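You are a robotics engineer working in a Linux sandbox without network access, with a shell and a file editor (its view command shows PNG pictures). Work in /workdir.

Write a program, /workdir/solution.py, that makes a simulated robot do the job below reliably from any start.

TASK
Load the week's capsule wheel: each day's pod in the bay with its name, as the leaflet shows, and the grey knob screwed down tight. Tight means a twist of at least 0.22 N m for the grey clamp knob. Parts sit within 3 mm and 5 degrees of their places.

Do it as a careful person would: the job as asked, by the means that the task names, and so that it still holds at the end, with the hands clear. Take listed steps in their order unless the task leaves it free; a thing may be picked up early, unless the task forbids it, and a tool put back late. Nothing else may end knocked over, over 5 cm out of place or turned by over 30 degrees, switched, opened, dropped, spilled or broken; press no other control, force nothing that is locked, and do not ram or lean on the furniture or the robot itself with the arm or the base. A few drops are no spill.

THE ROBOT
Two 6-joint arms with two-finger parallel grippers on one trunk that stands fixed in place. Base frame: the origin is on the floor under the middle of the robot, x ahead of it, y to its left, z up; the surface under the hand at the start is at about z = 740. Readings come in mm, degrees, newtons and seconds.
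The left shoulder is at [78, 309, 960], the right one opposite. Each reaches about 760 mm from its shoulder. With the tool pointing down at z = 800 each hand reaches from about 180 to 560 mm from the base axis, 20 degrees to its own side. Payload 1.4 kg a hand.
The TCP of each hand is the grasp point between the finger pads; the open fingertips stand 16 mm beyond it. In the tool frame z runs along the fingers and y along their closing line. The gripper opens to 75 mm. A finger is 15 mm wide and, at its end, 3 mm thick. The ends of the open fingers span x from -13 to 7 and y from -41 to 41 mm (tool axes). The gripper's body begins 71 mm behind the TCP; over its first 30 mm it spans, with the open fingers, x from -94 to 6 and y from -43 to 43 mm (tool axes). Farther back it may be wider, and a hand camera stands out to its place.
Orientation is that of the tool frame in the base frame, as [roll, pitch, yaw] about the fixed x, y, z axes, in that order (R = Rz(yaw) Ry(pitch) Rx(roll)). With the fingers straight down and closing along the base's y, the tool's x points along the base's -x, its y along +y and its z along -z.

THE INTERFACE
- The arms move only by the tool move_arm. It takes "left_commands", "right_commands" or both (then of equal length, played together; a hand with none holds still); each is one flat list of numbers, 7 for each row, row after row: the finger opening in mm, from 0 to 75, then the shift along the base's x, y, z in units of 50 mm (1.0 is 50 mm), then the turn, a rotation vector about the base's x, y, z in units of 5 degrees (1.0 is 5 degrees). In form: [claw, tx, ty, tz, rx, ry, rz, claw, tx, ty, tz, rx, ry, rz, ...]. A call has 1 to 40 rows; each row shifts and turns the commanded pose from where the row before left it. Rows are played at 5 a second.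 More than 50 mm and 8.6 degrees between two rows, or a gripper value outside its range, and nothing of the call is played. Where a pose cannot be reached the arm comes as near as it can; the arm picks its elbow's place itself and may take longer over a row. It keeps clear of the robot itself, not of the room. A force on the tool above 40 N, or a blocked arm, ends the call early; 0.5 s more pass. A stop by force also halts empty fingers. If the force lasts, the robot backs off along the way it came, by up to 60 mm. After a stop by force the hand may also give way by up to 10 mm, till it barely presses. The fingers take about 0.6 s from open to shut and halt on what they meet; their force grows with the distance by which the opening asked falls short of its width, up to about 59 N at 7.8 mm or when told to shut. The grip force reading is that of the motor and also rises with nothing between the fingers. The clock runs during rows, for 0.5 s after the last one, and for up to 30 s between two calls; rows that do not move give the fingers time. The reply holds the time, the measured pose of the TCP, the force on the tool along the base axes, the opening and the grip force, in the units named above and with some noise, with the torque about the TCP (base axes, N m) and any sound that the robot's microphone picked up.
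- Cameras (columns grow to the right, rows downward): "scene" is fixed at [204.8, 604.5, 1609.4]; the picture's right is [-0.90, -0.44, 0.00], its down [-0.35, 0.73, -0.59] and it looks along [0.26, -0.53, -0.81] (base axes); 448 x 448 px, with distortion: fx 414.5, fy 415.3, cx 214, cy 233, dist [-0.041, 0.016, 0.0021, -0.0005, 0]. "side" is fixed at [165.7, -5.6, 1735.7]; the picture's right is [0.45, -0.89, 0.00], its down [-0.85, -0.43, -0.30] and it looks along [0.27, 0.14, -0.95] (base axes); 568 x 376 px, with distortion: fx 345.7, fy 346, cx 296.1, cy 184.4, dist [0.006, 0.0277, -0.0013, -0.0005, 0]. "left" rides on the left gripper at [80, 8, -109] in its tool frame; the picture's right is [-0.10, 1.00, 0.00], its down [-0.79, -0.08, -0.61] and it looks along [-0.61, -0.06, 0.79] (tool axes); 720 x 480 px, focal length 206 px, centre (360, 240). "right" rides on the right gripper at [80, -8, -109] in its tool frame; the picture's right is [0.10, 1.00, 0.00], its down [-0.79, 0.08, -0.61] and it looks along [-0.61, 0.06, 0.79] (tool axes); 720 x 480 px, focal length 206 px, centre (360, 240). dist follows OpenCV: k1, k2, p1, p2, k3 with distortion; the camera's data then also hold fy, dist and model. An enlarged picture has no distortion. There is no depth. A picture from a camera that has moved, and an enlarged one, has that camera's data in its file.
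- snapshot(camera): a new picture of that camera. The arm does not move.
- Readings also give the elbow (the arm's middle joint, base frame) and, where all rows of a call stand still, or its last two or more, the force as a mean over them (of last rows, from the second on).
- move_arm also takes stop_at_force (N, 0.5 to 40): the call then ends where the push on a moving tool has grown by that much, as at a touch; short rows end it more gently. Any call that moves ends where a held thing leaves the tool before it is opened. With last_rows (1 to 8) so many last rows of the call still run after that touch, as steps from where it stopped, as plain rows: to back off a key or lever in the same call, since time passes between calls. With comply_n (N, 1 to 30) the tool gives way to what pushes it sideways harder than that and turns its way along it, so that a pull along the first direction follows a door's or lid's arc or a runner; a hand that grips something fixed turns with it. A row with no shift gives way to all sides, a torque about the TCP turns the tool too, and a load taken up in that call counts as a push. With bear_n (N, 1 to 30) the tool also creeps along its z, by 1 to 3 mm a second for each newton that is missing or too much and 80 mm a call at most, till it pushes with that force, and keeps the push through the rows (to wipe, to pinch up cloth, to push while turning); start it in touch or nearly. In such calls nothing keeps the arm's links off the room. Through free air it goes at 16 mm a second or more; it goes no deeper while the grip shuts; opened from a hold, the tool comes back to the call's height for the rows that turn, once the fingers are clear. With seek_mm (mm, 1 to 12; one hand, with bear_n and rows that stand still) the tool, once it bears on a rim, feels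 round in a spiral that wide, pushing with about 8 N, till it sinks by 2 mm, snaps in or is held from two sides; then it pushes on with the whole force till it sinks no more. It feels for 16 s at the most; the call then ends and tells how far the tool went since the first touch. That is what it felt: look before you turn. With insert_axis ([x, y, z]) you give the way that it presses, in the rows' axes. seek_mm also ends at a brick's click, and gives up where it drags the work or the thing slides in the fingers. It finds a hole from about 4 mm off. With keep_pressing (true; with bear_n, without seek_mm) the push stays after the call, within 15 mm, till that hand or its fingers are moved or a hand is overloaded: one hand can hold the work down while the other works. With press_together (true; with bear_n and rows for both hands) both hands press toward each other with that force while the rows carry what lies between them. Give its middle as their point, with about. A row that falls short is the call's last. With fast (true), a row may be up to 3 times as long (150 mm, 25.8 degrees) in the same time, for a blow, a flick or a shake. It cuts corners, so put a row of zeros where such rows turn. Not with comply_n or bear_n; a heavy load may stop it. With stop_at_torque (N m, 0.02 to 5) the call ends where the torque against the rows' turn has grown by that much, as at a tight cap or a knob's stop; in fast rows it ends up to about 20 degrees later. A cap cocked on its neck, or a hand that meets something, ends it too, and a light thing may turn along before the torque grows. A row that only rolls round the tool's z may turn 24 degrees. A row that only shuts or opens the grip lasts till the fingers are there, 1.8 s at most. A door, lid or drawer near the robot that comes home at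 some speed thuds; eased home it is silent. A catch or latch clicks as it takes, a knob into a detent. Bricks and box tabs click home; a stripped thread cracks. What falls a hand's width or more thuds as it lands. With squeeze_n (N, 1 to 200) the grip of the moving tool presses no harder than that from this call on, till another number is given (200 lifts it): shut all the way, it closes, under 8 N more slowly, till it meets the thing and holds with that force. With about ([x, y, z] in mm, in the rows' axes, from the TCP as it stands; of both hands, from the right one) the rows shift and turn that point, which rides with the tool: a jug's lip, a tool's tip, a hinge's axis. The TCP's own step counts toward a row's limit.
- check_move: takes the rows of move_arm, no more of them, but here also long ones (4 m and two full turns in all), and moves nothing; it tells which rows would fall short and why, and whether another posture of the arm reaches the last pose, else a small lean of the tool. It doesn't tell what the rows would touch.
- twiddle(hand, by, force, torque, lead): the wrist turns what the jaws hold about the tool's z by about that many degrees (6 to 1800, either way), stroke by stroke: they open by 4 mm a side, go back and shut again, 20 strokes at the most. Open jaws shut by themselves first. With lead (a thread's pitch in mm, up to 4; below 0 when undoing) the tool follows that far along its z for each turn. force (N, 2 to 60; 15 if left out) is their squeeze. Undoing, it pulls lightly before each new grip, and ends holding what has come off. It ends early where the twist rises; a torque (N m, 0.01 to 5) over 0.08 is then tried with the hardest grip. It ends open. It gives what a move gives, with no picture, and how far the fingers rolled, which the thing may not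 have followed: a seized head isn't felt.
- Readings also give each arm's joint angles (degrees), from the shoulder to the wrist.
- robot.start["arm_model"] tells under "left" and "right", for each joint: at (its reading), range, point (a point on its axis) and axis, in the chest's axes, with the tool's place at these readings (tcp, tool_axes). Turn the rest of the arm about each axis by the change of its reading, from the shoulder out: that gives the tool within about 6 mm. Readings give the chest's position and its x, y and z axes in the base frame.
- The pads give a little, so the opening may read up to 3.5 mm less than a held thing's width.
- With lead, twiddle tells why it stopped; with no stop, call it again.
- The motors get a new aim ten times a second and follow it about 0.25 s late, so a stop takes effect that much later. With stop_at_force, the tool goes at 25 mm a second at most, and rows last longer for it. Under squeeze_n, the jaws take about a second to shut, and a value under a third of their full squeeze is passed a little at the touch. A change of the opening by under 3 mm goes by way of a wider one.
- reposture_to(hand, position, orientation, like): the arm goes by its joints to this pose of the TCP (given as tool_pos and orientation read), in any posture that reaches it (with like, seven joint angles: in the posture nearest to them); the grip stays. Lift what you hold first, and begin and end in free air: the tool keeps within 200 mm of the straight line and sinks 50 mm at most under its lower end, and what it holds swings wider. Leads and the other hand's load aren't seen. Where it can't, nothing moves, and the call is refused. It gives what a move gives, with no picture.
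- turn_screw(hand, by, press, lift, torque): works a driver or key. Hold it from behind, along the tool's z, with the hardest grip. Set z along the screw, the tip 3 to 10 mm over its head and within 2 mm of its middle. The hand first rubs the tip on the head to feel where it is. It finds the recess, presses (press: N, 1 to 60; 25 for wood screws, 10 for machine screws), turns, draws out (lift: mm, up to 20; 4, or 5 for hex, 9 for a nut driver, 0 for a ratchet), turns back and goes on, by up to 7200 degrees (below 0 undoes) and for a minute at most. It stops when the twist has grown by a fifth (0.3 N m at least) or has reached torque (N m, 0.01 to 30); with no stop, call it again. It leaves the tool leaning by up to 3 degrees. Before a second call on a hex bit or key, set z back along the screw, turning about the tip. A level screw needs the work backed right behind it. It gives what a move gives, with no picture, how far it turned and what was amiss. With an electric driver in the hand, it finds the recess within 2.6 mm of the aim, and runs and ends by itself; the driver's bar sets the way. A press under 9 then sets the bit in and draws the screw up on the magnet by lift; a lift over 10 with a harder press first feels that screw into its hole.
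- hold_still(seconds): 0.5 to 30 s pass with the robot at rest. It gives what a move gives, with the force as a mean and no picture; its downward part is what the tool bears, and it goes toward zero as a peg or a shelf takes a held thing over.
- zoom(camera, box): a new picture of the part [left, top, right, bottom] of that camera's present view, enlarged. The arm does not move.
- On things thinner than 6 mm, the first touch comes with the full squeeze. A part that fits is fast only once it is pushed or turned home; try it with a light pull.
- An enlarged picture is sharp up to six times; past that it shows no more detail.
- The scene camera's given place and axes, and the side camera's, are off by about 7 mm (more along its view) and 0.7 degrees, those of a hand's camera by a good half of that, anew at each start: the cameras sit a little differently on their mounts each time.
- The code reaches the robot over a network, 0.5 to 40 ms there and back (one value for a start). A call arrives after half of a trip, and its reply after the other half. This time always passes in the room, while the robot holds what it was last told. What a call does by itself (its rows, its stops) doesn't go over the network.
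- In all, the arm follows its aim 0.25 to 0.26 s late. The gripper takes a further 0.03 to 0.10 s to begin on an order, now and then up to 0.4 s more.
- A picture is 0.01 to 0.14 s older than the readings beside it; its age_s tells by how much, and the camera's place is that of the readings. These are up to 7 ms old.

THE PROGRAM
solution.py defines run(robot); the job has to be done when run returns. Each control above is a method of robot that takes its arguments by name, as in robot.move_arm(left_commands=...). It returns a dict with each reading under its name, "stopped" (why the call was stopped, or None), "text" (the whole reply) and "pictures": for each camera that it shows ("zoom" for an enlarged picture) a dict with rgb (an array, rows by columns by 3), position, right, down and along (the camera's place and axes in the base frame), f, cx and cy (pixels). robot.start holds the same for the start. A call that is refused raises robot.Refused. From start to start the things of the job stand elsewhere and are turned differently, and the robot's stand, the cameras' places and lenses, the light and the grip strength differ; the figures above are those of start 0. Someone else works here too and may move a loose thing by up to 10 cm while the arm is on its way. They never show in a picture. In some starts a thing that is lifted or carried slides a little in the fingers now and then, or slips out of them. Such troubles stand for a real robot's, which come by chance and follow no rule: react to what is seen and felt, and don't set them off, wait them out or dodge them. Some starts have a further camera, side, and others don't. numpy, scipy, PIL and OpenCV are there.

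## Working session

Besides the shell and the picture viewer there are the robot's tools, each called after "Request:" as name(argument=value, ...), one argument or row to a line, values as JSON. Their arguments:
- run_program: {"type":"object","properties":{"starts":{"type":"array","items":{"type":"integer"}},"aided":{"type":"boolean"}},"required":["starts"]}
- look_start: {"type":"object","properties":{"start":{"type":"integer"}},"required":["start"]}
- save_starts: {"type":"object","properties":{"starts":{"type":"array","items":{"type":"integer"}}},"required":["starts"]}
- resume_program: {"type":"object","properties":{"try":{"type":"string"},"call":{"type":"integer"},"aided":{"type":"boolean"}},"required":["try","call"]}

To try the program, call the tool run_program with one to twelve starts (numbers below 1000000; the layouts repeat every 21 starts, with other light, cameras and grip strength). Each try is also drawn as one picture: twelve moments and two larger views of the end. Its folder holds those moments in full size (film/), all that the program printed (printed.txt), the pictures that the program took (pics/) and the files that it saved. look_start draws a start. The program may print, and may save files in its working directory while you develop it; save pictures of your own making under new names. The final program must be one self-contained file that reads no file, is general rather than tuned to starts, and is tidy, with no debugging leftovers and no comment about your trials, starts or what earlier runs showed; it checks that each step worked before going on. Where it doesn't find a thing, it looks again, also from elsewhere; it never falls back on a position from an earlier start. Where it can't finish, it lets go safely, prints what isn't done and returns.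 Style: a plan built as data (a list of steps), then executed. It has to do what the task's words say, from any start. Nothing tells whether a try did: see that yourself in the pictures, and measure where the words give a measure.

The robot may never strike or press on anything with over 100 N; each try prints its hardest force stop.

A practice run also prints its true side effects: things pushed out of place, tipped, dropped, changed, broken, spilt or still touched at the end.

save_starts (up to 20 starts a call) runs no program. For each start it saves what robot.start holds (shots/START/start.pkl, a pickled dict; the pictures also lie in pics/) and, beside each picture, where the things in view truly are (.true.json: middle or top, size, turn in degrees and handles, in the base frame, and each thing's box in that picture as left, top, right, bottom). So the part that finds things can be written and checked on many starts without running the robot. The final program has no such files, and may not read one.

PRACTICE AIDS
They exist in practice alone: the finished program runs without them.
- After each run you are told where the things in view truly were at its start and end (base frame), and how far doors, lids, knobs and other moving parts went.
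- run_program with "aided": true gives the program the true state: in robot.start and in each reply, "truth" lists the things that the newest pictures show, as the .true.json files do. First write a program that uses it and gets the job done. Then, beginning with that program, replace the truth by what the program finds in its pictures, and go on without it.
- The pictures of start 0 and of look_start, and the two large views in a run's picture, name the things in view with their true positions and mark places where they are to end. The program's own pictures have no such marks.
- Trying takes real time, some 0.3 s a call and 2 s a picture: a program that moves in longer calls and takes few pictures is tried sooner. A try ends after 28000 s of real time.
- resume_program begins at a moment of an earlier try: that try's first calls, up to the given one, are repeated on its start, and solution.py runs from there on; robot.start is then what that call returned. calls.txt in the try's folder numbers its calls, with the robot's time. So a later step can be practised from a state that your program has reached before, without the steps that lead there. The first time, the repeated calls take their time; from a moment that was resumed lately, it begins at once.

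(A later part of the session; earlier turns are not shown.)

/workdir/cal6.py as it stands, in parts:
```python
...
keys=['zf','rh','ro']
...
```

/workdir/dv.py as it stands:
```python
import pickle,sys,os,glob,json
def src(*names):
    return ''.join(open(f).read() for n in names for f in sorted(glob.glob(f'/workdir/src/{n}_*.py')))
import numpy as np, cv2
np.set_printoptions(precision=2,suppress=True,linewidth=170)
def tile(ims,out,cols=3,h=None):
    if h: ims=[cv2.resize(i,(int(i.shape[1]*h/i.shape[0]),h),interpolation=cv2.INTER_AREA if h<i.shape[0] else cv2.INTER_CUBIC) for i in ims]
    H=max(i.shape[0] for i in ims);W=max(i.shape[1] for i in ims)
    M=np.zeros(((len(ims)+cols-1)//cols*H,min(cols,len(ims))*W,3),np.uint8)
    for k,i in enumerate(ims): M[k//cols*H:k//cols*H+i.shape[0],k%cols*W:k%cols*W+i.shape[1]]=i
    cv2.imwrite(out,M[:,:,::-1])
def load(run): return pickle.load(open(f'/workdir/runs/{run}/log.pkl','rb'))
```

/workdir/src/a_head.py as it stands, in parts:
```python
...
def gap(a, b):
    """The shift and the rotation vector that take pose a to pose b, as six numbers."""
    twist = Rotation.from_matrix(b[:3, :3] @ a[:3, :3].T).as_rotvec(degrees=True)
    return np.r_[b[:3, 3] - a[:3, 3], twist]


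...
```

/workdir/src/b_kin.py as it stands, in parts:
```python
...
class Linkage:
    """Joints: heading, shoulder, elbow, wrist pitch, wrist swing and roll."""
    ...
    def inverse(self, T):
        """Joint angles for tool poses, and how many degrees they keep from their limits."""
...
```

View /workdir/start0/pics/000_side.png

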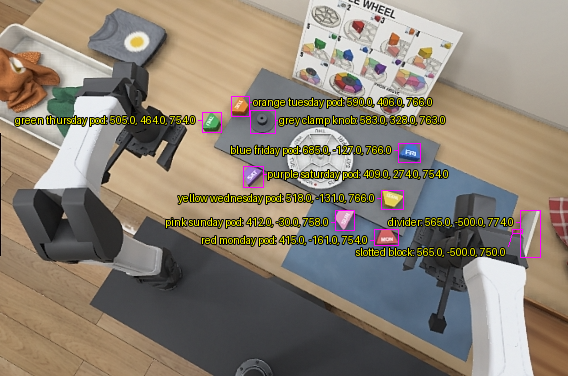

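View /workdir/start0/pics/000_right.png

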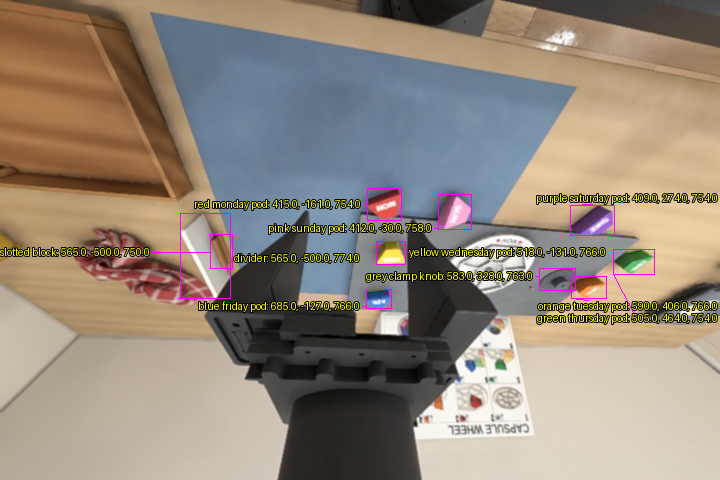

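```bash
cd /workdir; cat exp/e1.py; cat > t_fr.py <<'E'
from dv import *
exec(src('a','b'))
d=pickle.load(open('shots/9/start.pkl','rb'))
for run in ('006_start9','007_start4'):
    L=load(run); K={h:Linkage(d['arm_model'][h],np.array(d['chest position'])) for h in('left','right')}
    prev=None
    for e in L:
        h=e['cam']
        if h not in K: continue
        qa=K[h].inverse(e['aim'][h])[0]; qr=K[h].inverse(e['read'][h])[0]
        if prev is not None and np.abs(prev-qa).max()>1e-3: print(h[0],'move',np.round(qa-prev,1),'err',qr-qa,gap(e['aim'][h],e['read'][h])[:3],e['r'][h+'_contact_force'])
        prev=qa
E
python t_fr.py; cat runs/006_start9/calls.txt | head -20
```

```text
def run(robot):
    x=X(robot); W=np.array([550,210,770.])
    x.go('right',pose([230,-400,1000],turn(2,-20)@DOWN),joint=True)
    # gripper shape
    c=robot.start['pictures']['scene']; P=np.array([520,150,950.]); v=unit(P-c['position'])
    z=unit(np.cross(v,[0,0,1]))
    for tag,R,g in (('y',np.c_[np.cross(v,z),v,z],0),('y',np.c_[np.cross(-v,z),-v,z],0),('x',np.c_[v,np.cross(z,v),z],40),('x',np.c_[-v,np.cross(z,-v),z],40)):
        if x.go('left',pose(P,R),g,hold=3,joint=True):
            x.zoom('scene',x.box('scene',P-z*25,60),'grip'+tag)
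            x.zoom('scene',x.box('scene',P-z*90-R[:,0]*20,170),'gripw'+tag)
    x.go('left',pose([450,220,950],DOWN),75,joint=True)
    rng=np.random.default_rng(1)
    yaws=list(np.linspace(-110,100,9))+list(np.linspace(100,-110,9))
    for yaw in yaws:
        for _ in range(100):
            R=turn(2,yaw)@turn(1,rng.uniform(-25,25))@turn(0,rng.uniform(-12,12))@DOWN
            T=pose(W+[rng.uniform(-50,40),rng.uniform(-40,40),rng.uniform(90,140)],R)
            T=shifted(T,unit(R[:,0]*[1,1,0])*25)
            if x.L['left'].inverse(T)[1]>5: break
        x.go('left',T,joint=True)
        x.zoom('left',x.box('left',W,125),'wheel')
    x.save()
l move [ -3.4  11.4 -17.    7.6  -0.4 -29.9] err [ 0.02 -0.18 -0.27  0.24 -0.11 -0.03] [0.69 0.38 2.72] [-3.5, 1.0, 0.0]
l move [ -1.9   7.7 -13.3  16.1 -12.5 -27.4] err [ 0.24 -0.22 -0.06 -0.22  0.09  0.48] [1.89 1.43 1.63] [-1.9, 0.4, -0.4]
l move [  6.7 -11.2  14.8 -28.   11.8 -21.6] err [-0.13  0.55 -0.53  0.73 -0.02  0.22] [-1.24 -0.79 -2.4 ] [3.6, -0.9, 0.2]
l move [  2.8   8.9 -20.4  22.8  11.4 -21.8] err [-0.05 -0.32  0.06  0.   -0.18  0.24] [0.09 0.23 2.12] [-3.4, 0.1, -1.5]
l move [ -1.8  -3.3   4.   -2.3 -10.9 -27.5] err [ 0.25  0.6  -0.41  0.32  0.4   0.24] [-0.14  1.16 -2.88] [9.4, -0.4, 1.8]
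l move [ -7.3  14.9 -23.9  12.7 -16.1 -32.9] err [ 0.21  0.2  -1.32  0.61  0.25  0.05] [1.77 0.81 4.12] [0.1, 0.4, 0.6]
l move [  3.9 -14.   33.4 -17.1  25.3 -24.9] err [-0.04  0.41  0.18 -0.28 -0.09  0.08] [-0.47  0.04 -4.22] [4.0, -1.4, 0.2]
l move [ -2.    0.5  -8.7   7.5 -17.4 -26.2] err [ 0.2  -0.29  0.44 -0.3   0.23  0.17] [-0.13  1.09  0.54] [6.1, -1.2, 0.8]
l move [ 5.   0.1  4.2  6.3 -0.2  3.9] err [ 0.03 -0.4   0.75 -0.57  0.26 -0.04] [-0.41 -0.47 -0.06] [2.2, -0.3, -0.9]
l move [ -3.4 -13.   17.6 -19.6  -3.5  25.3] err [ 0.39  0.21 -0.13  0.3   0.54  0.06] [-0.61  1.65 -1.09] [9.5, -2.8, 1.7]
l move [-2.2  5.3 -6.5  0.7 -3.6 23.8] err [ 0.25 -0.37  0.13 -0.05  0.38  0.11] [0.21 0.93 2.3 ] [-1.4, 0.3, -0.4]
l move [ 1.9  0.4  1.5 -0.3 18.9 26.3] err [-0.07 -0.32 -0.04  0.05 -0.3  -0.18] [0.51 0.06 2.39] [-0.2, -0.3, 0.6]
l move [ -5.1  -9.3  13.1 -14.2  -8.   21.8] err [ 0.42  0.35 -0.12  0.23  0.54 -0.2 ] [-0.35  1.71 -2.2 ] [3.7, -0.7, 0.3]
l move [  3.2  20.6 -35.3  26.6  -5.5  28.9] err [ 0.03 -0.04 -0.95  0.92  0.51 -0.36] [-0.3  -1.46  4.12] [-3.3, 1.2, -1.2]
l move [  2.6 -18.3  30.6 -18.8   8.1  27.8] err [-0.14  0.54 -0.28  0.43 -0.56 -0.17] [-1.06  0.59 -2.58] [2.4, -1.0, -0.2]
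l move [ -6.   22.4 -28.8  24.6 -14.5  21.2] err [ 0.25 -0.12 -0.41  0.14  0.15 -0.2 ] [1.28 1.29 2.38] [-6.3, 2.1, 0.2]
l move [  1.2 -12.5  18.9 -12.8   4.1  28. ] err [-0.05  0.48 -0.26  0.35 -0.35 -0.35] [-0.94  0.79 -2.26] [8.8, -3.8, -0.4]
r move [-57.1  -0.   -0.    0.    0.  -17.1] err [-0.02 -0.39  0.68 -0.34  0.3   0.28] [-1.7  0.1 -1.5] [1.6, -1.0, 0.3]
l move [ 15.8  69.9 -66.2  -5.4  -0.2  92.6] err [ 0.06 -0.59  0.69 -0.45  0.12 -0.45] [-0.11  0.17  1.89] [-13.3, 3.1, -2.2]
l move [  6.1 -20.1  39.4 -39.2   0.6 -95.4] err [-0.19  1.   -0.76  0.36 -0.05 -0.  ] [ 0.28 -1.54 -4.66] [4.0, -0.6, 0.9]
l move [  5.1 -32.2  46.2  -1.7   0.3 -17.8] err [ 0.29  0.58  0.25 -0.39  0.07  0.66] [-1.34  1.7  -3.58] [7.4, -1.0, -1.0]
l move [  7.2 -18.2  22.9 -15.1   3.3 -53.1] err [-0.11  0.42 -0.44  0.41 -0.21  0.46] [ 0.02  0.14 -0.51] [1.8, -0.8, -0.4]
l move [  1.4  58.5 -88.6  36.8  -3.    8.8] err [-0.19 -0.48  0.34 -0.43  0.51 -0.55] [ 1.56 -3.16  3.25] [-5.2, -0.8, -0.5]
l move [-10.5 -10.2  27.1 -27.8  -3.4 146.9] err [ 0.03  0.87 -0.64  0.34 -0.09 -0.24] [ 0.2   0.44 -4.38] [2.3, 0.1, -0.4]
l move [  25.1   -3.9   -0.5   26.3    2.4 -144.6] err [-0.01  0.51 -0.04 -0.35 -0.17  0.55] [-0.01  0.57 -3.54] [0.0, 0.6, -0.2]
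l move [ -1.8 -23.7  49.2 -59.4   2.2  45.4] err [ 0.16  0.45 -0.29  0.45 -0.17 -0.2 ] [-1.04  1.05 -2.15] [-0.2, 0.6, -0.5]
r move [-16.   21.2 -46.5  47.9  -1.9   8.8] err [-0.34 -0.45  0.16  0.64 -0.37 -0.06] [-2.69 -1.66  2.22] [-2.2, -0.6, -0.3]
r move [  4.1  -0.5   3.6   0.7   0.6 -55.7] err [-0.18  0.05 -0.37  0.1  -0.06  0.37] [ 1.44 -0.9   1.23] [-0.3, -0.4, -0.9]
r move [ -2.5 -40.6  57.7 -42.   -1.   72.9] err [-0.04  0.88 -0.68  0.19 -0.12 -0.41] [ 1.94  0.02 -0.91] [1.3, 0.4, -0.6]
r move [  0.6  29.8 -41.1  40.    0.1  -4.3] err [-0.05 -0.48  0.68 -0.47  0.05  0.25] [-1.28 -0.37 -0.  ] [-3.1, -0.1, -0.1]
r move [  4.   29.9 -46.   -7.5  -0.8  21.2] err [-0.2  -1.12  0.8   0.3   0.1  -0.49] [-2.29 -3.01  5.44] [-3.8, -1.5, -0.2]
r move [  2.8  -0.6  -2.1   3.9   1.4 -31. ] err [-0.08 -0.4  -0.1   0.15 -0.01  0.25] [ 0.71 -0.38  4.06] [-4.6, -0.3, -0.3]
r move [ 15.5 -27.6  47.   -4.    0.9 -72.5] err [-0.31  1.06 -1.13  0.48 -0.22  0.32] [ 2.87 -0.15 -2.38] [-2.7, -1.3, -0.3]
r move [ -5.6  -2.3   5.  -13.7  -1.   76.4] err [ 0.11  0.31  0.08  0.08 -0.04 -0.3 ] [-1.61  0.01 -2.43] [0.5, 0.6, -0.4]
1 2.8 s move_arm
2 7.1 s move_arm
3 7.1 s zoom
4 7.1 s zoom
5 10.4 s move_arm
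6 10.4 s zoom
7 10.4 s zoom
8 14.0 s move_arm
9 17.5 s move_arm
10 17.5 s zoom
11 19.0 s move_arm
12 19.0 s zoom
13 20.6 s move_arm
14 20.6 s zoom
15 22.3 s move_arm
16 22.3 s zoom
17 23.8 s move_arm
18 23.8 s zoom
19 25.4 s move_arm
20 25.4 s zoom
```

```bash
cd /workdir; cat cal1.py cal2.py; grep -n "sag\|torque" cal*.py fit1.py | head -30
```

```text
from dv import *
exec(src('a','b','c','e'))
G=dict(ai=30,ao=74,zw=22.5,w=2.4,zr=13.5,zt=15,rt=98.5)
def wheel_edges(eye,G=G):
    parts=[];k=1/np.cos(np.pi/7)
    I,O=ring(G['ai']*k,G['zw'],7),ring(G['ao']*k,G['zw'],7)
    I0,O0=ring(30*k,22,7),ring(74*k,22,7)
    for i in range(7):
        for (a,b),n in (((I[i],I[i-1]),6),((O[i],O[i-1]),15),((I[i],O[i]),10)):
            t=unit(b-a); o=np.cross(t,[0,0,1])
            for s in(1,-1):
                parts.append(Edges(np.linspace(a+4*t,b-4*t,n)+s*o*G['w']/2,t,s*o,DARKER))
    out=ring(1,0,120); tan=np.cross([0,0,1],out)
    v=eye-ring(100,14,120); h=(v*out).sum(-1)
    P=np.where((h>0)[:,None],out*100+[0,0,G.get('zb',0)],np.where((-h>v[:,2])[:,None],out*G['rt']+[0,0,G['zt']],out*100+[0,0,G['zr']]))
    parts.append(Edges(P,tan,out,DARKER))
    return Edges.join(parts)
def finger(s,g):
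    return Solid([(x,s*(g/2+y),z) for z,x0,t in((16,-4.5,2.5),(-13,-29,8.5),(-66,-94,26)) for x in(x0,6.5) for y in(0,t)])
def overlay(v,T,E,im=None,col=(255,0,0)):
    im=v.rgb.astype(np.uint8).copy() if im is None else im
    for u in v.pixels(apply(T,E.points)): cv2.circle(im,tuple(int(round(a*16)) for a in u),10,col,-1,cv2.LINE_AA,4)
    return im
if __name__=='__main__':
    out=[];ims=[]
    for r in('006_start9','006_start30','006_start51'):
        for e in load(r):
            if e['tag']!='wheel':continue
            v=View(e['pic']); T0=inv(v.stated)@pose([550,210,752]); Tt=inv(v.stated)@e['read']['left']
            B=[(finger(s,75).moved(Tt),5) for s in(1,-1)]+[(box([-94,-60,-110],[8,60,-62]).moved(Tt),5)]
            T1=best_shift(v,T0,wheel_edges(inv(T0)[:3,3]).seen(v,T0,B)[::2],grid(24,1.5),1.2)
            f=fit_edges(v,T1,wheel_edges,B,[20,20,20,8,8,8],(8,6,4,3,2,1.5,1.2))
            C=pose([550,210,752])@inv(f.pose); Ttrue=C@Tt
            print(r,round(f.share,2),f.count,gap(e['read']['left'],Ttrue),np.sqrt(np.diag(f.covariance)),np.round(Linkage(**dict(model=pickle.load(open('shots/9/start.pkl','rb'))['arm_model']['left'],chest=np.array([0,0,960]))).inverse(e['read']['left'])[0]))
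            out.append((r,e,v,f.pose,B)); ims.append(overlay(v,f.pose,wheel_edges(inv(f.pose)[:3,3]).seen(v,f.pose,B)))
    # joint geometry fit
    keys=['ai','ao','zw','w','zr','zb']; G['zb']=0.
    for it in range(4):
        H=np.zeros((len(keys),)*2);g=np.zeros(len(keys));new=[]
        for r,e,v,T,B in out:
            T=fit_edges(v,T,wheel_edges,B,[20,20,20,8,8,8],(1.5,1.2)).pose; new.append((r,e,v,T,B))
            eye=inv(T)[:3,3]; E=wheel_edges(eye); P=apply(T,E.points); keep=v.shows(P)
            for s,m in B: keep&=~s.hides(np.zeros(3),P,m)
            E=E[keep]; found,n,w=match_edges(v,E,T,1.5,0.15); u=v.pixels(apply(T,E.points)); m=((found-u)*n).sum(1)
            J=[((v.pixels(apply(T@nudged(np.eye(4),d*.01),E.points))-u)*n).sum(1)*100 for d in np.eye(6)]
            for k in keys:
                G2=dict(G);G2[k]+=.01
                if k=='zr':G2['zt']+=.01
                J.append(((v.pixels(apply(T,wheel_edges(eye,G2)[keep].points))-u)*n).sum(1)*100)
            J=np.array(J).T; w=w/(1+(m/1.0)**2)**2; A=J.T@(J*w[:,None]); b=J.T@(w*m)
            K=A[6:,:6]@np.linalg.inv(A[:6,:6]); H+=A[6:,6:]-K@A[:6,6:]; g+=b[6:]-K@b[:6]
        out=new
        H[2,2]+=1e9
        d=np.linalg.solve(H,g)
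        for k,x in zip(keys,d): G[k]+=x
        G['zt']+=d[4]
        print({k:round(float(x),2) for k,x in G.items()})
    tile([ims[i] for i in(0,20,24,40)],'v/a.png',2)
from cal1 import *
G.update(ai=29.9,ao=74,zw=22,w=2.8,zr=12,zt=14,rt=98,zb=12)
L=Linkage(pickle.load(open('shots/9/start.pkl','rb'))['arm_model']['left'],np.array([0,0,960]))
for r in('006_start9','006_start30','006_start51'):
    obs=[];qp=None
    for e in load(r):
        if e['tag']!='wheel':continue
        v=View(e['pic']); T0=inv(v.stated)@pose([550,210,752]); Tt=inv(v.stated)@e['read']['left']
        B=[(finger(s,75).moved(Tt),5) for s in(1,-1)]+[(box([-94,-60,-110],[8,60,-62]).moved(Tt),5)]
        T1=best_shift(v,T0,wheel_edges(inv(T0)[:3,3]).seen(v,T0,B)[::2],grid(24,1.5),1.2)
        f=fit_edges(v,T1,wheel_edges,B,[20,20,20,8,8,8],(8,6,4,3,2,1.5,1.2))
        q=L.inverse(e['read']['left'])[0]
        obs.append((q,inv(Tt),f.pose,np.sign(q-qp) if qp is not None else q*0));qp=q
    def torques(q):
        pts,T=L.frames(q); tip=apply(T,[-40,0,-110]); h=turn(2,q[0])
        c=[(pts[0]+pts[1])/2,pts[1]*.4+pts[2]*.6,pts[3],tip]; m=[1.4,1.0,0.8,0.9]
        t=lambda p,ax,i:sum(mm*np.cross(cc-p,[0,0,-9.81])@ax for cc,mm in list(zip(c,m))[i:])/1000
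        return np.array([0,t(pts[0],h[:,1],0),t(pts[1],h[:,1],1),t(pts[2],h[:,1],2),t(pts[3],(h@turn(1,q[1:4].sum()))[:,0],3),0])
    for mode in range(4):
        def res(x,raw=False):
            out=[]
            for q,M,T,sg in obs:
                qq=q+x[:6]+(mode>0)*x[18:24]*torques(q)+(mode==2)*x[24:30]*sg
                C=nudged(np.eye(4),x[30:36]*(mode==3))@L.forward(qq)@M@nudged(np.eye(4),x[6:12])
                W=nudged(pose([550,210,752]),x[12:18]*[1,1,1,0,0,1])
                out.append(gap(W,C@T))
            out=np.array(out)
            if raw:return out
            return np.r_[(out/[.4,.4,.4,.25,.25,.25]).ravel(),x/np.r_[[2]*6,4,4,4,.5,.5,.5,[.3]*6,[.3]*6,[.3]*6,5,5,5,1,1,1]]
        s=least_squares(res,np.zeros(36))
        print(r,mode,'rms',res(s.x,True).std(0),'\n    ',s.x[:6],s.x[6:12],s.x[18:24] if mode else '',s.x[24:30] if mode==2 else '',s.x[30:] if mode==3 else '')
cal2.py:14:    def torques(q):
cal2.py:23:                qq=q+x[:6]+(mode>0)*x[18:24]*torques(q)+(mode==2)*x[24:30]*sg
```

```bash
cd /workdir; cat cal4.py cal5.py cal6.py; python - <<'E'
import pickle
d=pickle.load(open('shots/0/start.pkl','rb'))
print(d['text'][:3000]); print(d.keys()); print(d['arm_model']['left'])
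E
```

```text
from cal3 import *
import cal3
out=[]
for r in('007_start4','007_start19','007_start6','007_start8'):
    tr={t['name']:t for t in pickle.load(open(f'runs/{r}/truth.pkl','rb'))}; L=load(r); white={}
    for e in L:
        v=View(e['pic'])
        if e['tag']=='over':
            if e['cam'] in('left','right'): white[e['cam']]=white_of(v,np.array(tr['pod wheel']['centre']))
            continue
        if 'pod' not in e['tag']: continue
        m=mask_of(v,white[e['cam']],e['tag'].split()[0]); cs=cv2.findContours(m,cv2.RETR_EXTERNAL,cv2.CHAIN_APPROX_SIMPLE)[0]
        c=cv2.convexHull(max(cs,key=cv2.contourArea))[:,0]; ray=v.stated[:3,:3]@v.rays(c.mean(0)); D=(760-v.stated[2,3])/ray[2]
        t=tr[e['tag']]
        for T,cost in guesses(v,v.stated,c,D):
            f=fit_edges(v,T,pod_edges,[],[10,10,10,6,6,6],(4,3,2,1.5,1.2)); W=v.stated@f.pose
            if f.share>.8 and t['tilt']<50 and abs(tilt_of(W)-t['tilt'])<4.5 and abs((heading_of(W)-t['yaw']+270)%360-180)<11 and -unit(f.pose[:3,3])@f.pose[:3,2]<0.87:
                out.append((v,f.pose,e['tag'])); break
print(len(out))
keys=['lo','sh','b','rv','rb']
for rh in(0.8,1.2,1.6):
  P.update(rh=rh,h=14,rv=2.5)
  for it in range(8):
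    H=np.zeros((len(keys),)*2);g=np.zeros(len(keys));new=[];ms=[]
    for v,T,tag in out:
        T=fit_edges(v,T,pod_edges,[],[20,20,20,8,8,8],(1.5,1.2)).pose; new.append((v,T,tag))
        eye=inv(T)[:3,3]; E=pod_edges(eye)
        found,n,w=match_edges(v,E,T,1.5,0.15); u=v.pixels(apply(T,E.points)); m=((found-u)*n).sum(1)
        J=[((v.pixels(apply(T@nudged(np.eye(4),d*.01),E.points))-u)*n).sum(1)*100 for d in np.eye(6)]
        for k in keys:
            G2=dict(P);G2[k]+=.001
            J.append(((v.pixels(apply(T,pod_edges(eye,G2).points))-u)*n).sum(1)*1000)
        J=np.array(J).T; w=w/(1+(m/1.0)**2)**2; A=J.T@(J*w[:,None]); b=J.T@(w*m); ms.append([np.median(np.abs(m[E.kinds==OUTLINE])),np.median(np.abs(m[E.kinds!=OUTLINE]))])
        K=A[6:,:6]@np.linalg.inv(A[:6,:6]); H+=A[6:,6:]-K@A[:6,6:]; g+=b[6:]-K@b[:6]
    out=new
    for k,x in zip(keys,np.linalg.solve(H,g)): P[k]+=x
  print({k:round(float(x),2) for k,x in P.items()},np.nanmean(ms,0))
ims=[]
for v,T,tag in out[:12:2]:
    u=v.pixels(T[:3,3]).astype(int); E=pod_edges(inv(T)[:3,3]); im=cv2.resize(v.rgb.astype(np.uint8),None,fx=2,fy=2,interpolation=cv2.INTER_CUBIC)
    for p in v.pixels(apply(T,E.points)): cv2.circle(im,tuple(int(round((a*2+.5)*16)) for a in p),16,(0,255,255),-1,cv2.LINE_AA,4)
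    ims.append(im[max(0,u[1]*2-250):u[1]*2+250,u[0]*2-270:u[0]*2+270])
tile(ims,'v/a.png',3)
from dv import *
exec(src('a','b','c','e'))
from cal1 import overlay
F=dict(t0=2.5,t1=8.5,x1=-4.5,sl=0.85,toe=0.,t2=20.,xf=6.5,zt=16.)
def finger_edges(g,F=F):
    parts=[]
    for s in(1,-1):
        p=lambda x,y,z:np.array([x,s*(g/2+y),z]); zt=F['zt']
        a,b=p(F['xf'],F['t0'],zt),p(F['xf'],F['t1'],-13)
        parts.append(Edges(np.linspace(a,b,24)[3:-2],unit(b-a),[0,s,0],LIGHTER))
        a,b=p(F['xf'],F['t1'],-13),p(F['xf'],F['t2'],-50)
        parts.append(Edges(np.linspace(a,b,20)[3:],unit(b-a),[0,s,0],LIGHTER))
        a,b=p(F['xf'],0,zt),p(F['x1'],0,zt)
        parts.append(Edges(np.linspace(a,b,10)[2:-2],unit(b-a),[0,-s,0],LIGHTER))
        a,b=p(F['x1'],0,zt),p(F['x1']-F['sl']*40,F['toe'],-24)
        parts.append(Edges(np.linspace(a,b,24)[2:],unit(b-a),[0,-s,0],LIGHTER))
        a,b=p(F['xf']-.4,0,zt),p(F['xf']-.4,F['t0'],zt)
        parts.append(Edges(np.linspace(a,b,6)[1:-1]*1,unit(b-a),[0,0,1],LIGHTER))
    return Edges.join(parts)
out=[]
for s in range(21):
    d=pickle.load(open(f'shots/{s}/start.pkl','rb'))
    for h in('left','right'):
        T=pose(d[h+'_tool_pos'],Rotation.from_euler('xyz',d[h+'_orientation'],degrees=True).as_matrix()); v=View(d['pictures'][h]); out.append((v,inv(v.stated)@T,d[h+'_grip_width'],(s,h)))
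for r in('006_start9','006_start30','006_start51','007_start4','007_start19','007_start6','007_start8'):
    for e in load(r)[4::3]:
        v=View(e['pic']); out.append((v,inv(v.stated)@e['read'][e['cam']],e['r'][e['cam']+'_grip_width'],(r,e['cam'])))
for e in load('005_start9'):
    pass
def run():
    res=[]
    for v,T,g,k in out:
        E=finger_edges(g); sh=np.array(list(itertools.product(np.arange(-12,13,2),np.arange(-8,9,1),np.arange(-12,13,2.))))
        T1=best_shift(v,T,E,sh,1); f=fit_edges(v,T1,lambda e:E,[],[8,8,8,.4,.4,.4],(3,2,1.5,1)); res.append((v,f.pose,g,k,T,f))
    return res
res=run()
keys=['t0','t1','t2','x1','sl','toe']
for it in range(8):
    H=np.zeros((len(keys),)*2);gg=np.zeros(len(keys));new=[];ms=[]
    for v,T,g,k,T0,f in res:
        E=finger_edges(g); f=fit_edges(v,pose(T[:3,3],T0[:3,:3]),lambda e:E,[],[8,8,8,.4,.4,.4],(1.5,1)); T=f.pose; new.append((v,T,g,k,T0,f))
        keep=v.shows(apply(T,E.points)); E=E[keep]
        if f.share<.6: continue
        found,n,w=match_edges(v,E,T,1.2,0.15); u=v.pixels(apply(T,E.points)); m=((found-u)*n).sum(1)
        J=[((v.pixels(apply(T@nudged(np.eye(4),d*.01),E.points))-u)*n).sum(1)*100 for d in np.eye(6)[:3]]
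        for kk in keys:
            G2=dict(F);G2[kk]+=.001
            J.append(((v.pixels(apply(T,finger_edges(g,G2)[keep].points))-u)*n).sum(1)*1000)
        J=np.array(J).T; w=w/(1+(m/1.0)**2)**2; A=J.T@(J*w[:,None]); b=J.T@(w*m); ms.append(np.median(np.abs(m)))
        K=A[3:,:3]@np.linalg.inv(A[:3,:3]); H+=A[3:,3:]-K@A[:3,3:]; gg+=b[3:]-K@b[:3]
    res=new
    for k,x in zip(keys,np.linalg.solve(H+np.eye(len(keys))*20,gg)): F[k]+=x
    print({k:round(float(x),2) for k,x in F.items()},np.mean(ms),len(ms))
res=run()
D=np.array([gap(np.eye(4),inv(T0)@T) for v,T,g,k,T0,f in res]); print(D[:42].mean(0),D[:42].std(0),np.abs(D[:42]).max(0),[round(float(r[-1].share),1) for r in res[:42]])
for d,r in list(zip(D,res))[42:][:24]: print(r[3],d,round(r[-1].share,2))
tile([overlay(v,T,finger_edges(g))[150:,100:640] for v,T,g,k,T0,f in (res[43],res[50],res[64],res[70])],'v/a.png',2,520)
from dv import *
exec(src('a','b','c','e'))
from cal1 import overlay
K=dict(R=40.,zf=4.,rh=15.,zh=22.,ro=4.2)
def knob_edges(eye,K=K):
    out=ring(1,0,72); tan=np.cross([0,0,1],out); up=np.array([0,0,1.]); parts=[]
    near=((eye-out*40)*out).sum(1)>0.15*eye[2]
    parts.append(Edges(out*K['R']+up*K['zf'],tan,out,np.where(near,DARKER,EITHER)))
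    near=((eye-out*15)*out).sum(1)>0.1*eye[2]
    parts.append(Edges(out*K['rh']+up*K['zh'],tan,out,np.where(near,DARKER,EITHER))[::2])
    parts.append(Edges(out*K['ro']+up*K['zh'],tan,-out,DARKER)[::4])
    if norm(eye[:2])>.3*eye[2]+15:
        for s in(1,-1):
            o=turn(2,s*np.degrees(np.arccos(15/norm(eye[:2]))))@unit(eye*[1,1,0])
            parts.append(Edges(o*K['rh']+np.outer(np.linspace(7,20,6),up),up,o,EITHER))
    return Edges.join(parts)
out=[];ims=[]
for r in('007_start4','007_start19','007_start6','007_start8'):
    tr={t['name']:t for t in pickle.load(open(f'runs/{r}/truth.pkl','rb'))}
    for e in load(r):
        if 'knob' in e['tag']:
            v=View(e['pic']); T=inv(v.stated)@pose(np.array(tr[e['tag']]['centre'])-[0,0,11])
            T1=best_shift(v,T,knob_edges(inv(T)[:3,3]),grid(30,1),.7); f=fit_edges(v,T1,knob_edges,[],[10,10,10,4,4,.01],(4,3,2,1.5,1.2)); print(f.share,gap(v.stated@T,v.stated@f.pose))
            if f.share>.6: out.append((v,f.pose))
v=View(dict(json.load(open('runs/004_start9/pics/007_zoom.json')),rgb=cv2.imread('runs/004_start9/pics/007_zoom.png')[:,:,::-1])); T=inv(v.stated)@pose([590,492,752]);T1=best_shift(v,T,knob_edges(inv(T)[:3,3]),grid(30,1),.7); f=fit_edges(v,T1,knob_edges,[],[10,10,10,1,1,.01],(4,3,2,1.5,1.2)); print(f.share);out.append((v,f.pose))
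keys=['zf','rh','ro']
for it in range(6):
    H=np.zeros((len(keys),)*2);g=np.zeros(len(keys));new=[];ms=[]
    for v,T in out:
        T=fit_edges(v,T,knob_edges,[],[20,20,20,3,3,.01],(1.5,1.2)).pose; new.append((v,T))
        eye=inv(T)[:3,3]; E=knob_edges(eye)
        found,n,w=match_edges(v,E,T,1.5,0.15); u=v.pixels(apply(T,E.points)); m=((found-u)*n).sum(1)
        J=[((v.pixels(apply(T@nudged(np.eye(4),d*.01),E.points))-u)*n).sum(1)*100 for d in np.eye(6)[:5]]
        for k in keys:
            G2=dict(K);G2[k]+=.001
            J.append(((v.pixels(apply(T,knob_edges(eye,G2).points))-u)*n).sum(1)*1000)
        J=np.array(J).T; w=w/(1+(m/1.0)**2)**2; A=J.T@(J*w[:,None]); b=J.T@(w*m); ms.append(np.median(np.abs(m)))
        KK=A[5:,:5]@np.linalg.inv(A[:5,:5]); H+=A[5:,5:]-KK@A[:5,5:]; g+=b[5:]-KK@b[:5]
    out=new
    for k,x in zip(keys,np.linalg.solve(H,g)): K[k]+=x
print({k:round(float(x),2) for k,x in K.items()},np.mean(ms))
tile([overlay(v,T,knob_edges(inv(T)[:3,3])) for v,T in out[-6:]],'v/a.png',3,400)
clock: 0.0
left_tool_pos: [282.5, 436.9, 971.3]
left_orientation: [179.2, -0.2, -179.8]
left_contact_force: [1.0, 0.6, -0.8]
left_moment: [0.02, 0.01, -0.03]
left_grip_width: 74.9
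left_finger_force: 0.0
left_joint angles: [-26.8, 5.9, 0.0, 100.5, 73.5, 90.8, -26.5]
left_elbow: [101.4, 323.2, 1225.0]
right_tool_pos: [320.1, -231.1, 971.9]
right_orientation: [179.6, 0.1, 180.0]
right_contact_force: [-0.7, -0.2, 0.9]
right_moment: [-0.01, 0.0, 0.04]
right_grip_width: 75.1
right_finger_force: 0.1
right_joint angles: [12.6, 8.5, 0.0, 97.3, 74.1, 89.6, 12.5]
right_elbow: [119.3, -286.1, 1219.7]
chest position: [0.0, -0.0, 959.9]
chest axes: [[1.0, 0.0, 0.0], [0.0, 1.0, 0.0], [0.0, 0.0, 1.0]]
dict_keys(['stopped', 'text', 'clock', 'left_tool_pos', 'left_orientation', 'left_contact_force', 'left_moment', 'left_grip_width', 'left_finger_force', 'left_joint angles', 'left_elbow', 'right_tool_pos', 'right_orientation', 'right_contact_force', 'right_moment', 'right_grip_width', 'right_finger_force', 'right_joint angles', 'right_elbow', 'chest position', 'chest axes', 'pictures', 'arm_model'])
{'at': [-26.76, 5.89, 0.0, 100.47, 73.49, 90.81, -26.53], 'range': [[-148.0, 173.0], [-88.0, 118.0], [0.0, 0.0], [2.0, 175.0], [-88.0, 88.0], [2.0, 178.0], [-118.0, 118.0]], 'point': [[60.0, 300.0, -40.9], [77.9, 309.0, 0.0], [77.9, 309.0, 0.0], [102.1, 321.2, 262.6], [327.1, 434.6, 251.2], [362.5, 452.5, 177.3], [327.1, 435.2, 141.9]], 'axis': [[0.0, 0.0, -1.0], [-0.4502, 0.8929, 0.0], [0.0, 0.0, 0.0], [-0.4502, 0.8929, 0.0], [-0.4502, 0.8929, 0.0], [0.8929, 0.4502, 0.0026], [0.0041, -0.0138, 0.9999]], 'slides': [False, False, False, False, False, False, False], 'tcp': [282.6, 436.9, 11.1], 'tool_axes': [[-1.0, -0.0041, 0.004], [-0.004, 0.9999, 0.0138], [-0.0041, 0.0138, -0.9999]]}
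```

```bash
cd /workdir; python - <<'E'
from dv import *
ims=[]
for r in('007_start4','007_start19'):
    L=load(r)
    ims+=[e['pic']['rgb'] for e in L if e['tag']=='over' and e['cam'] in('left','right')]
tile(ims,'v/b.png',2)
ims=[]
for r in('007_start4','007_start19'):
    L=load(r)
    ims+=[e['pic']['rgb'] for e in L if e['tag']!='over'][::2]
tile(ims,'v/a.png',4,260)
E
```

```text
(no output)
```

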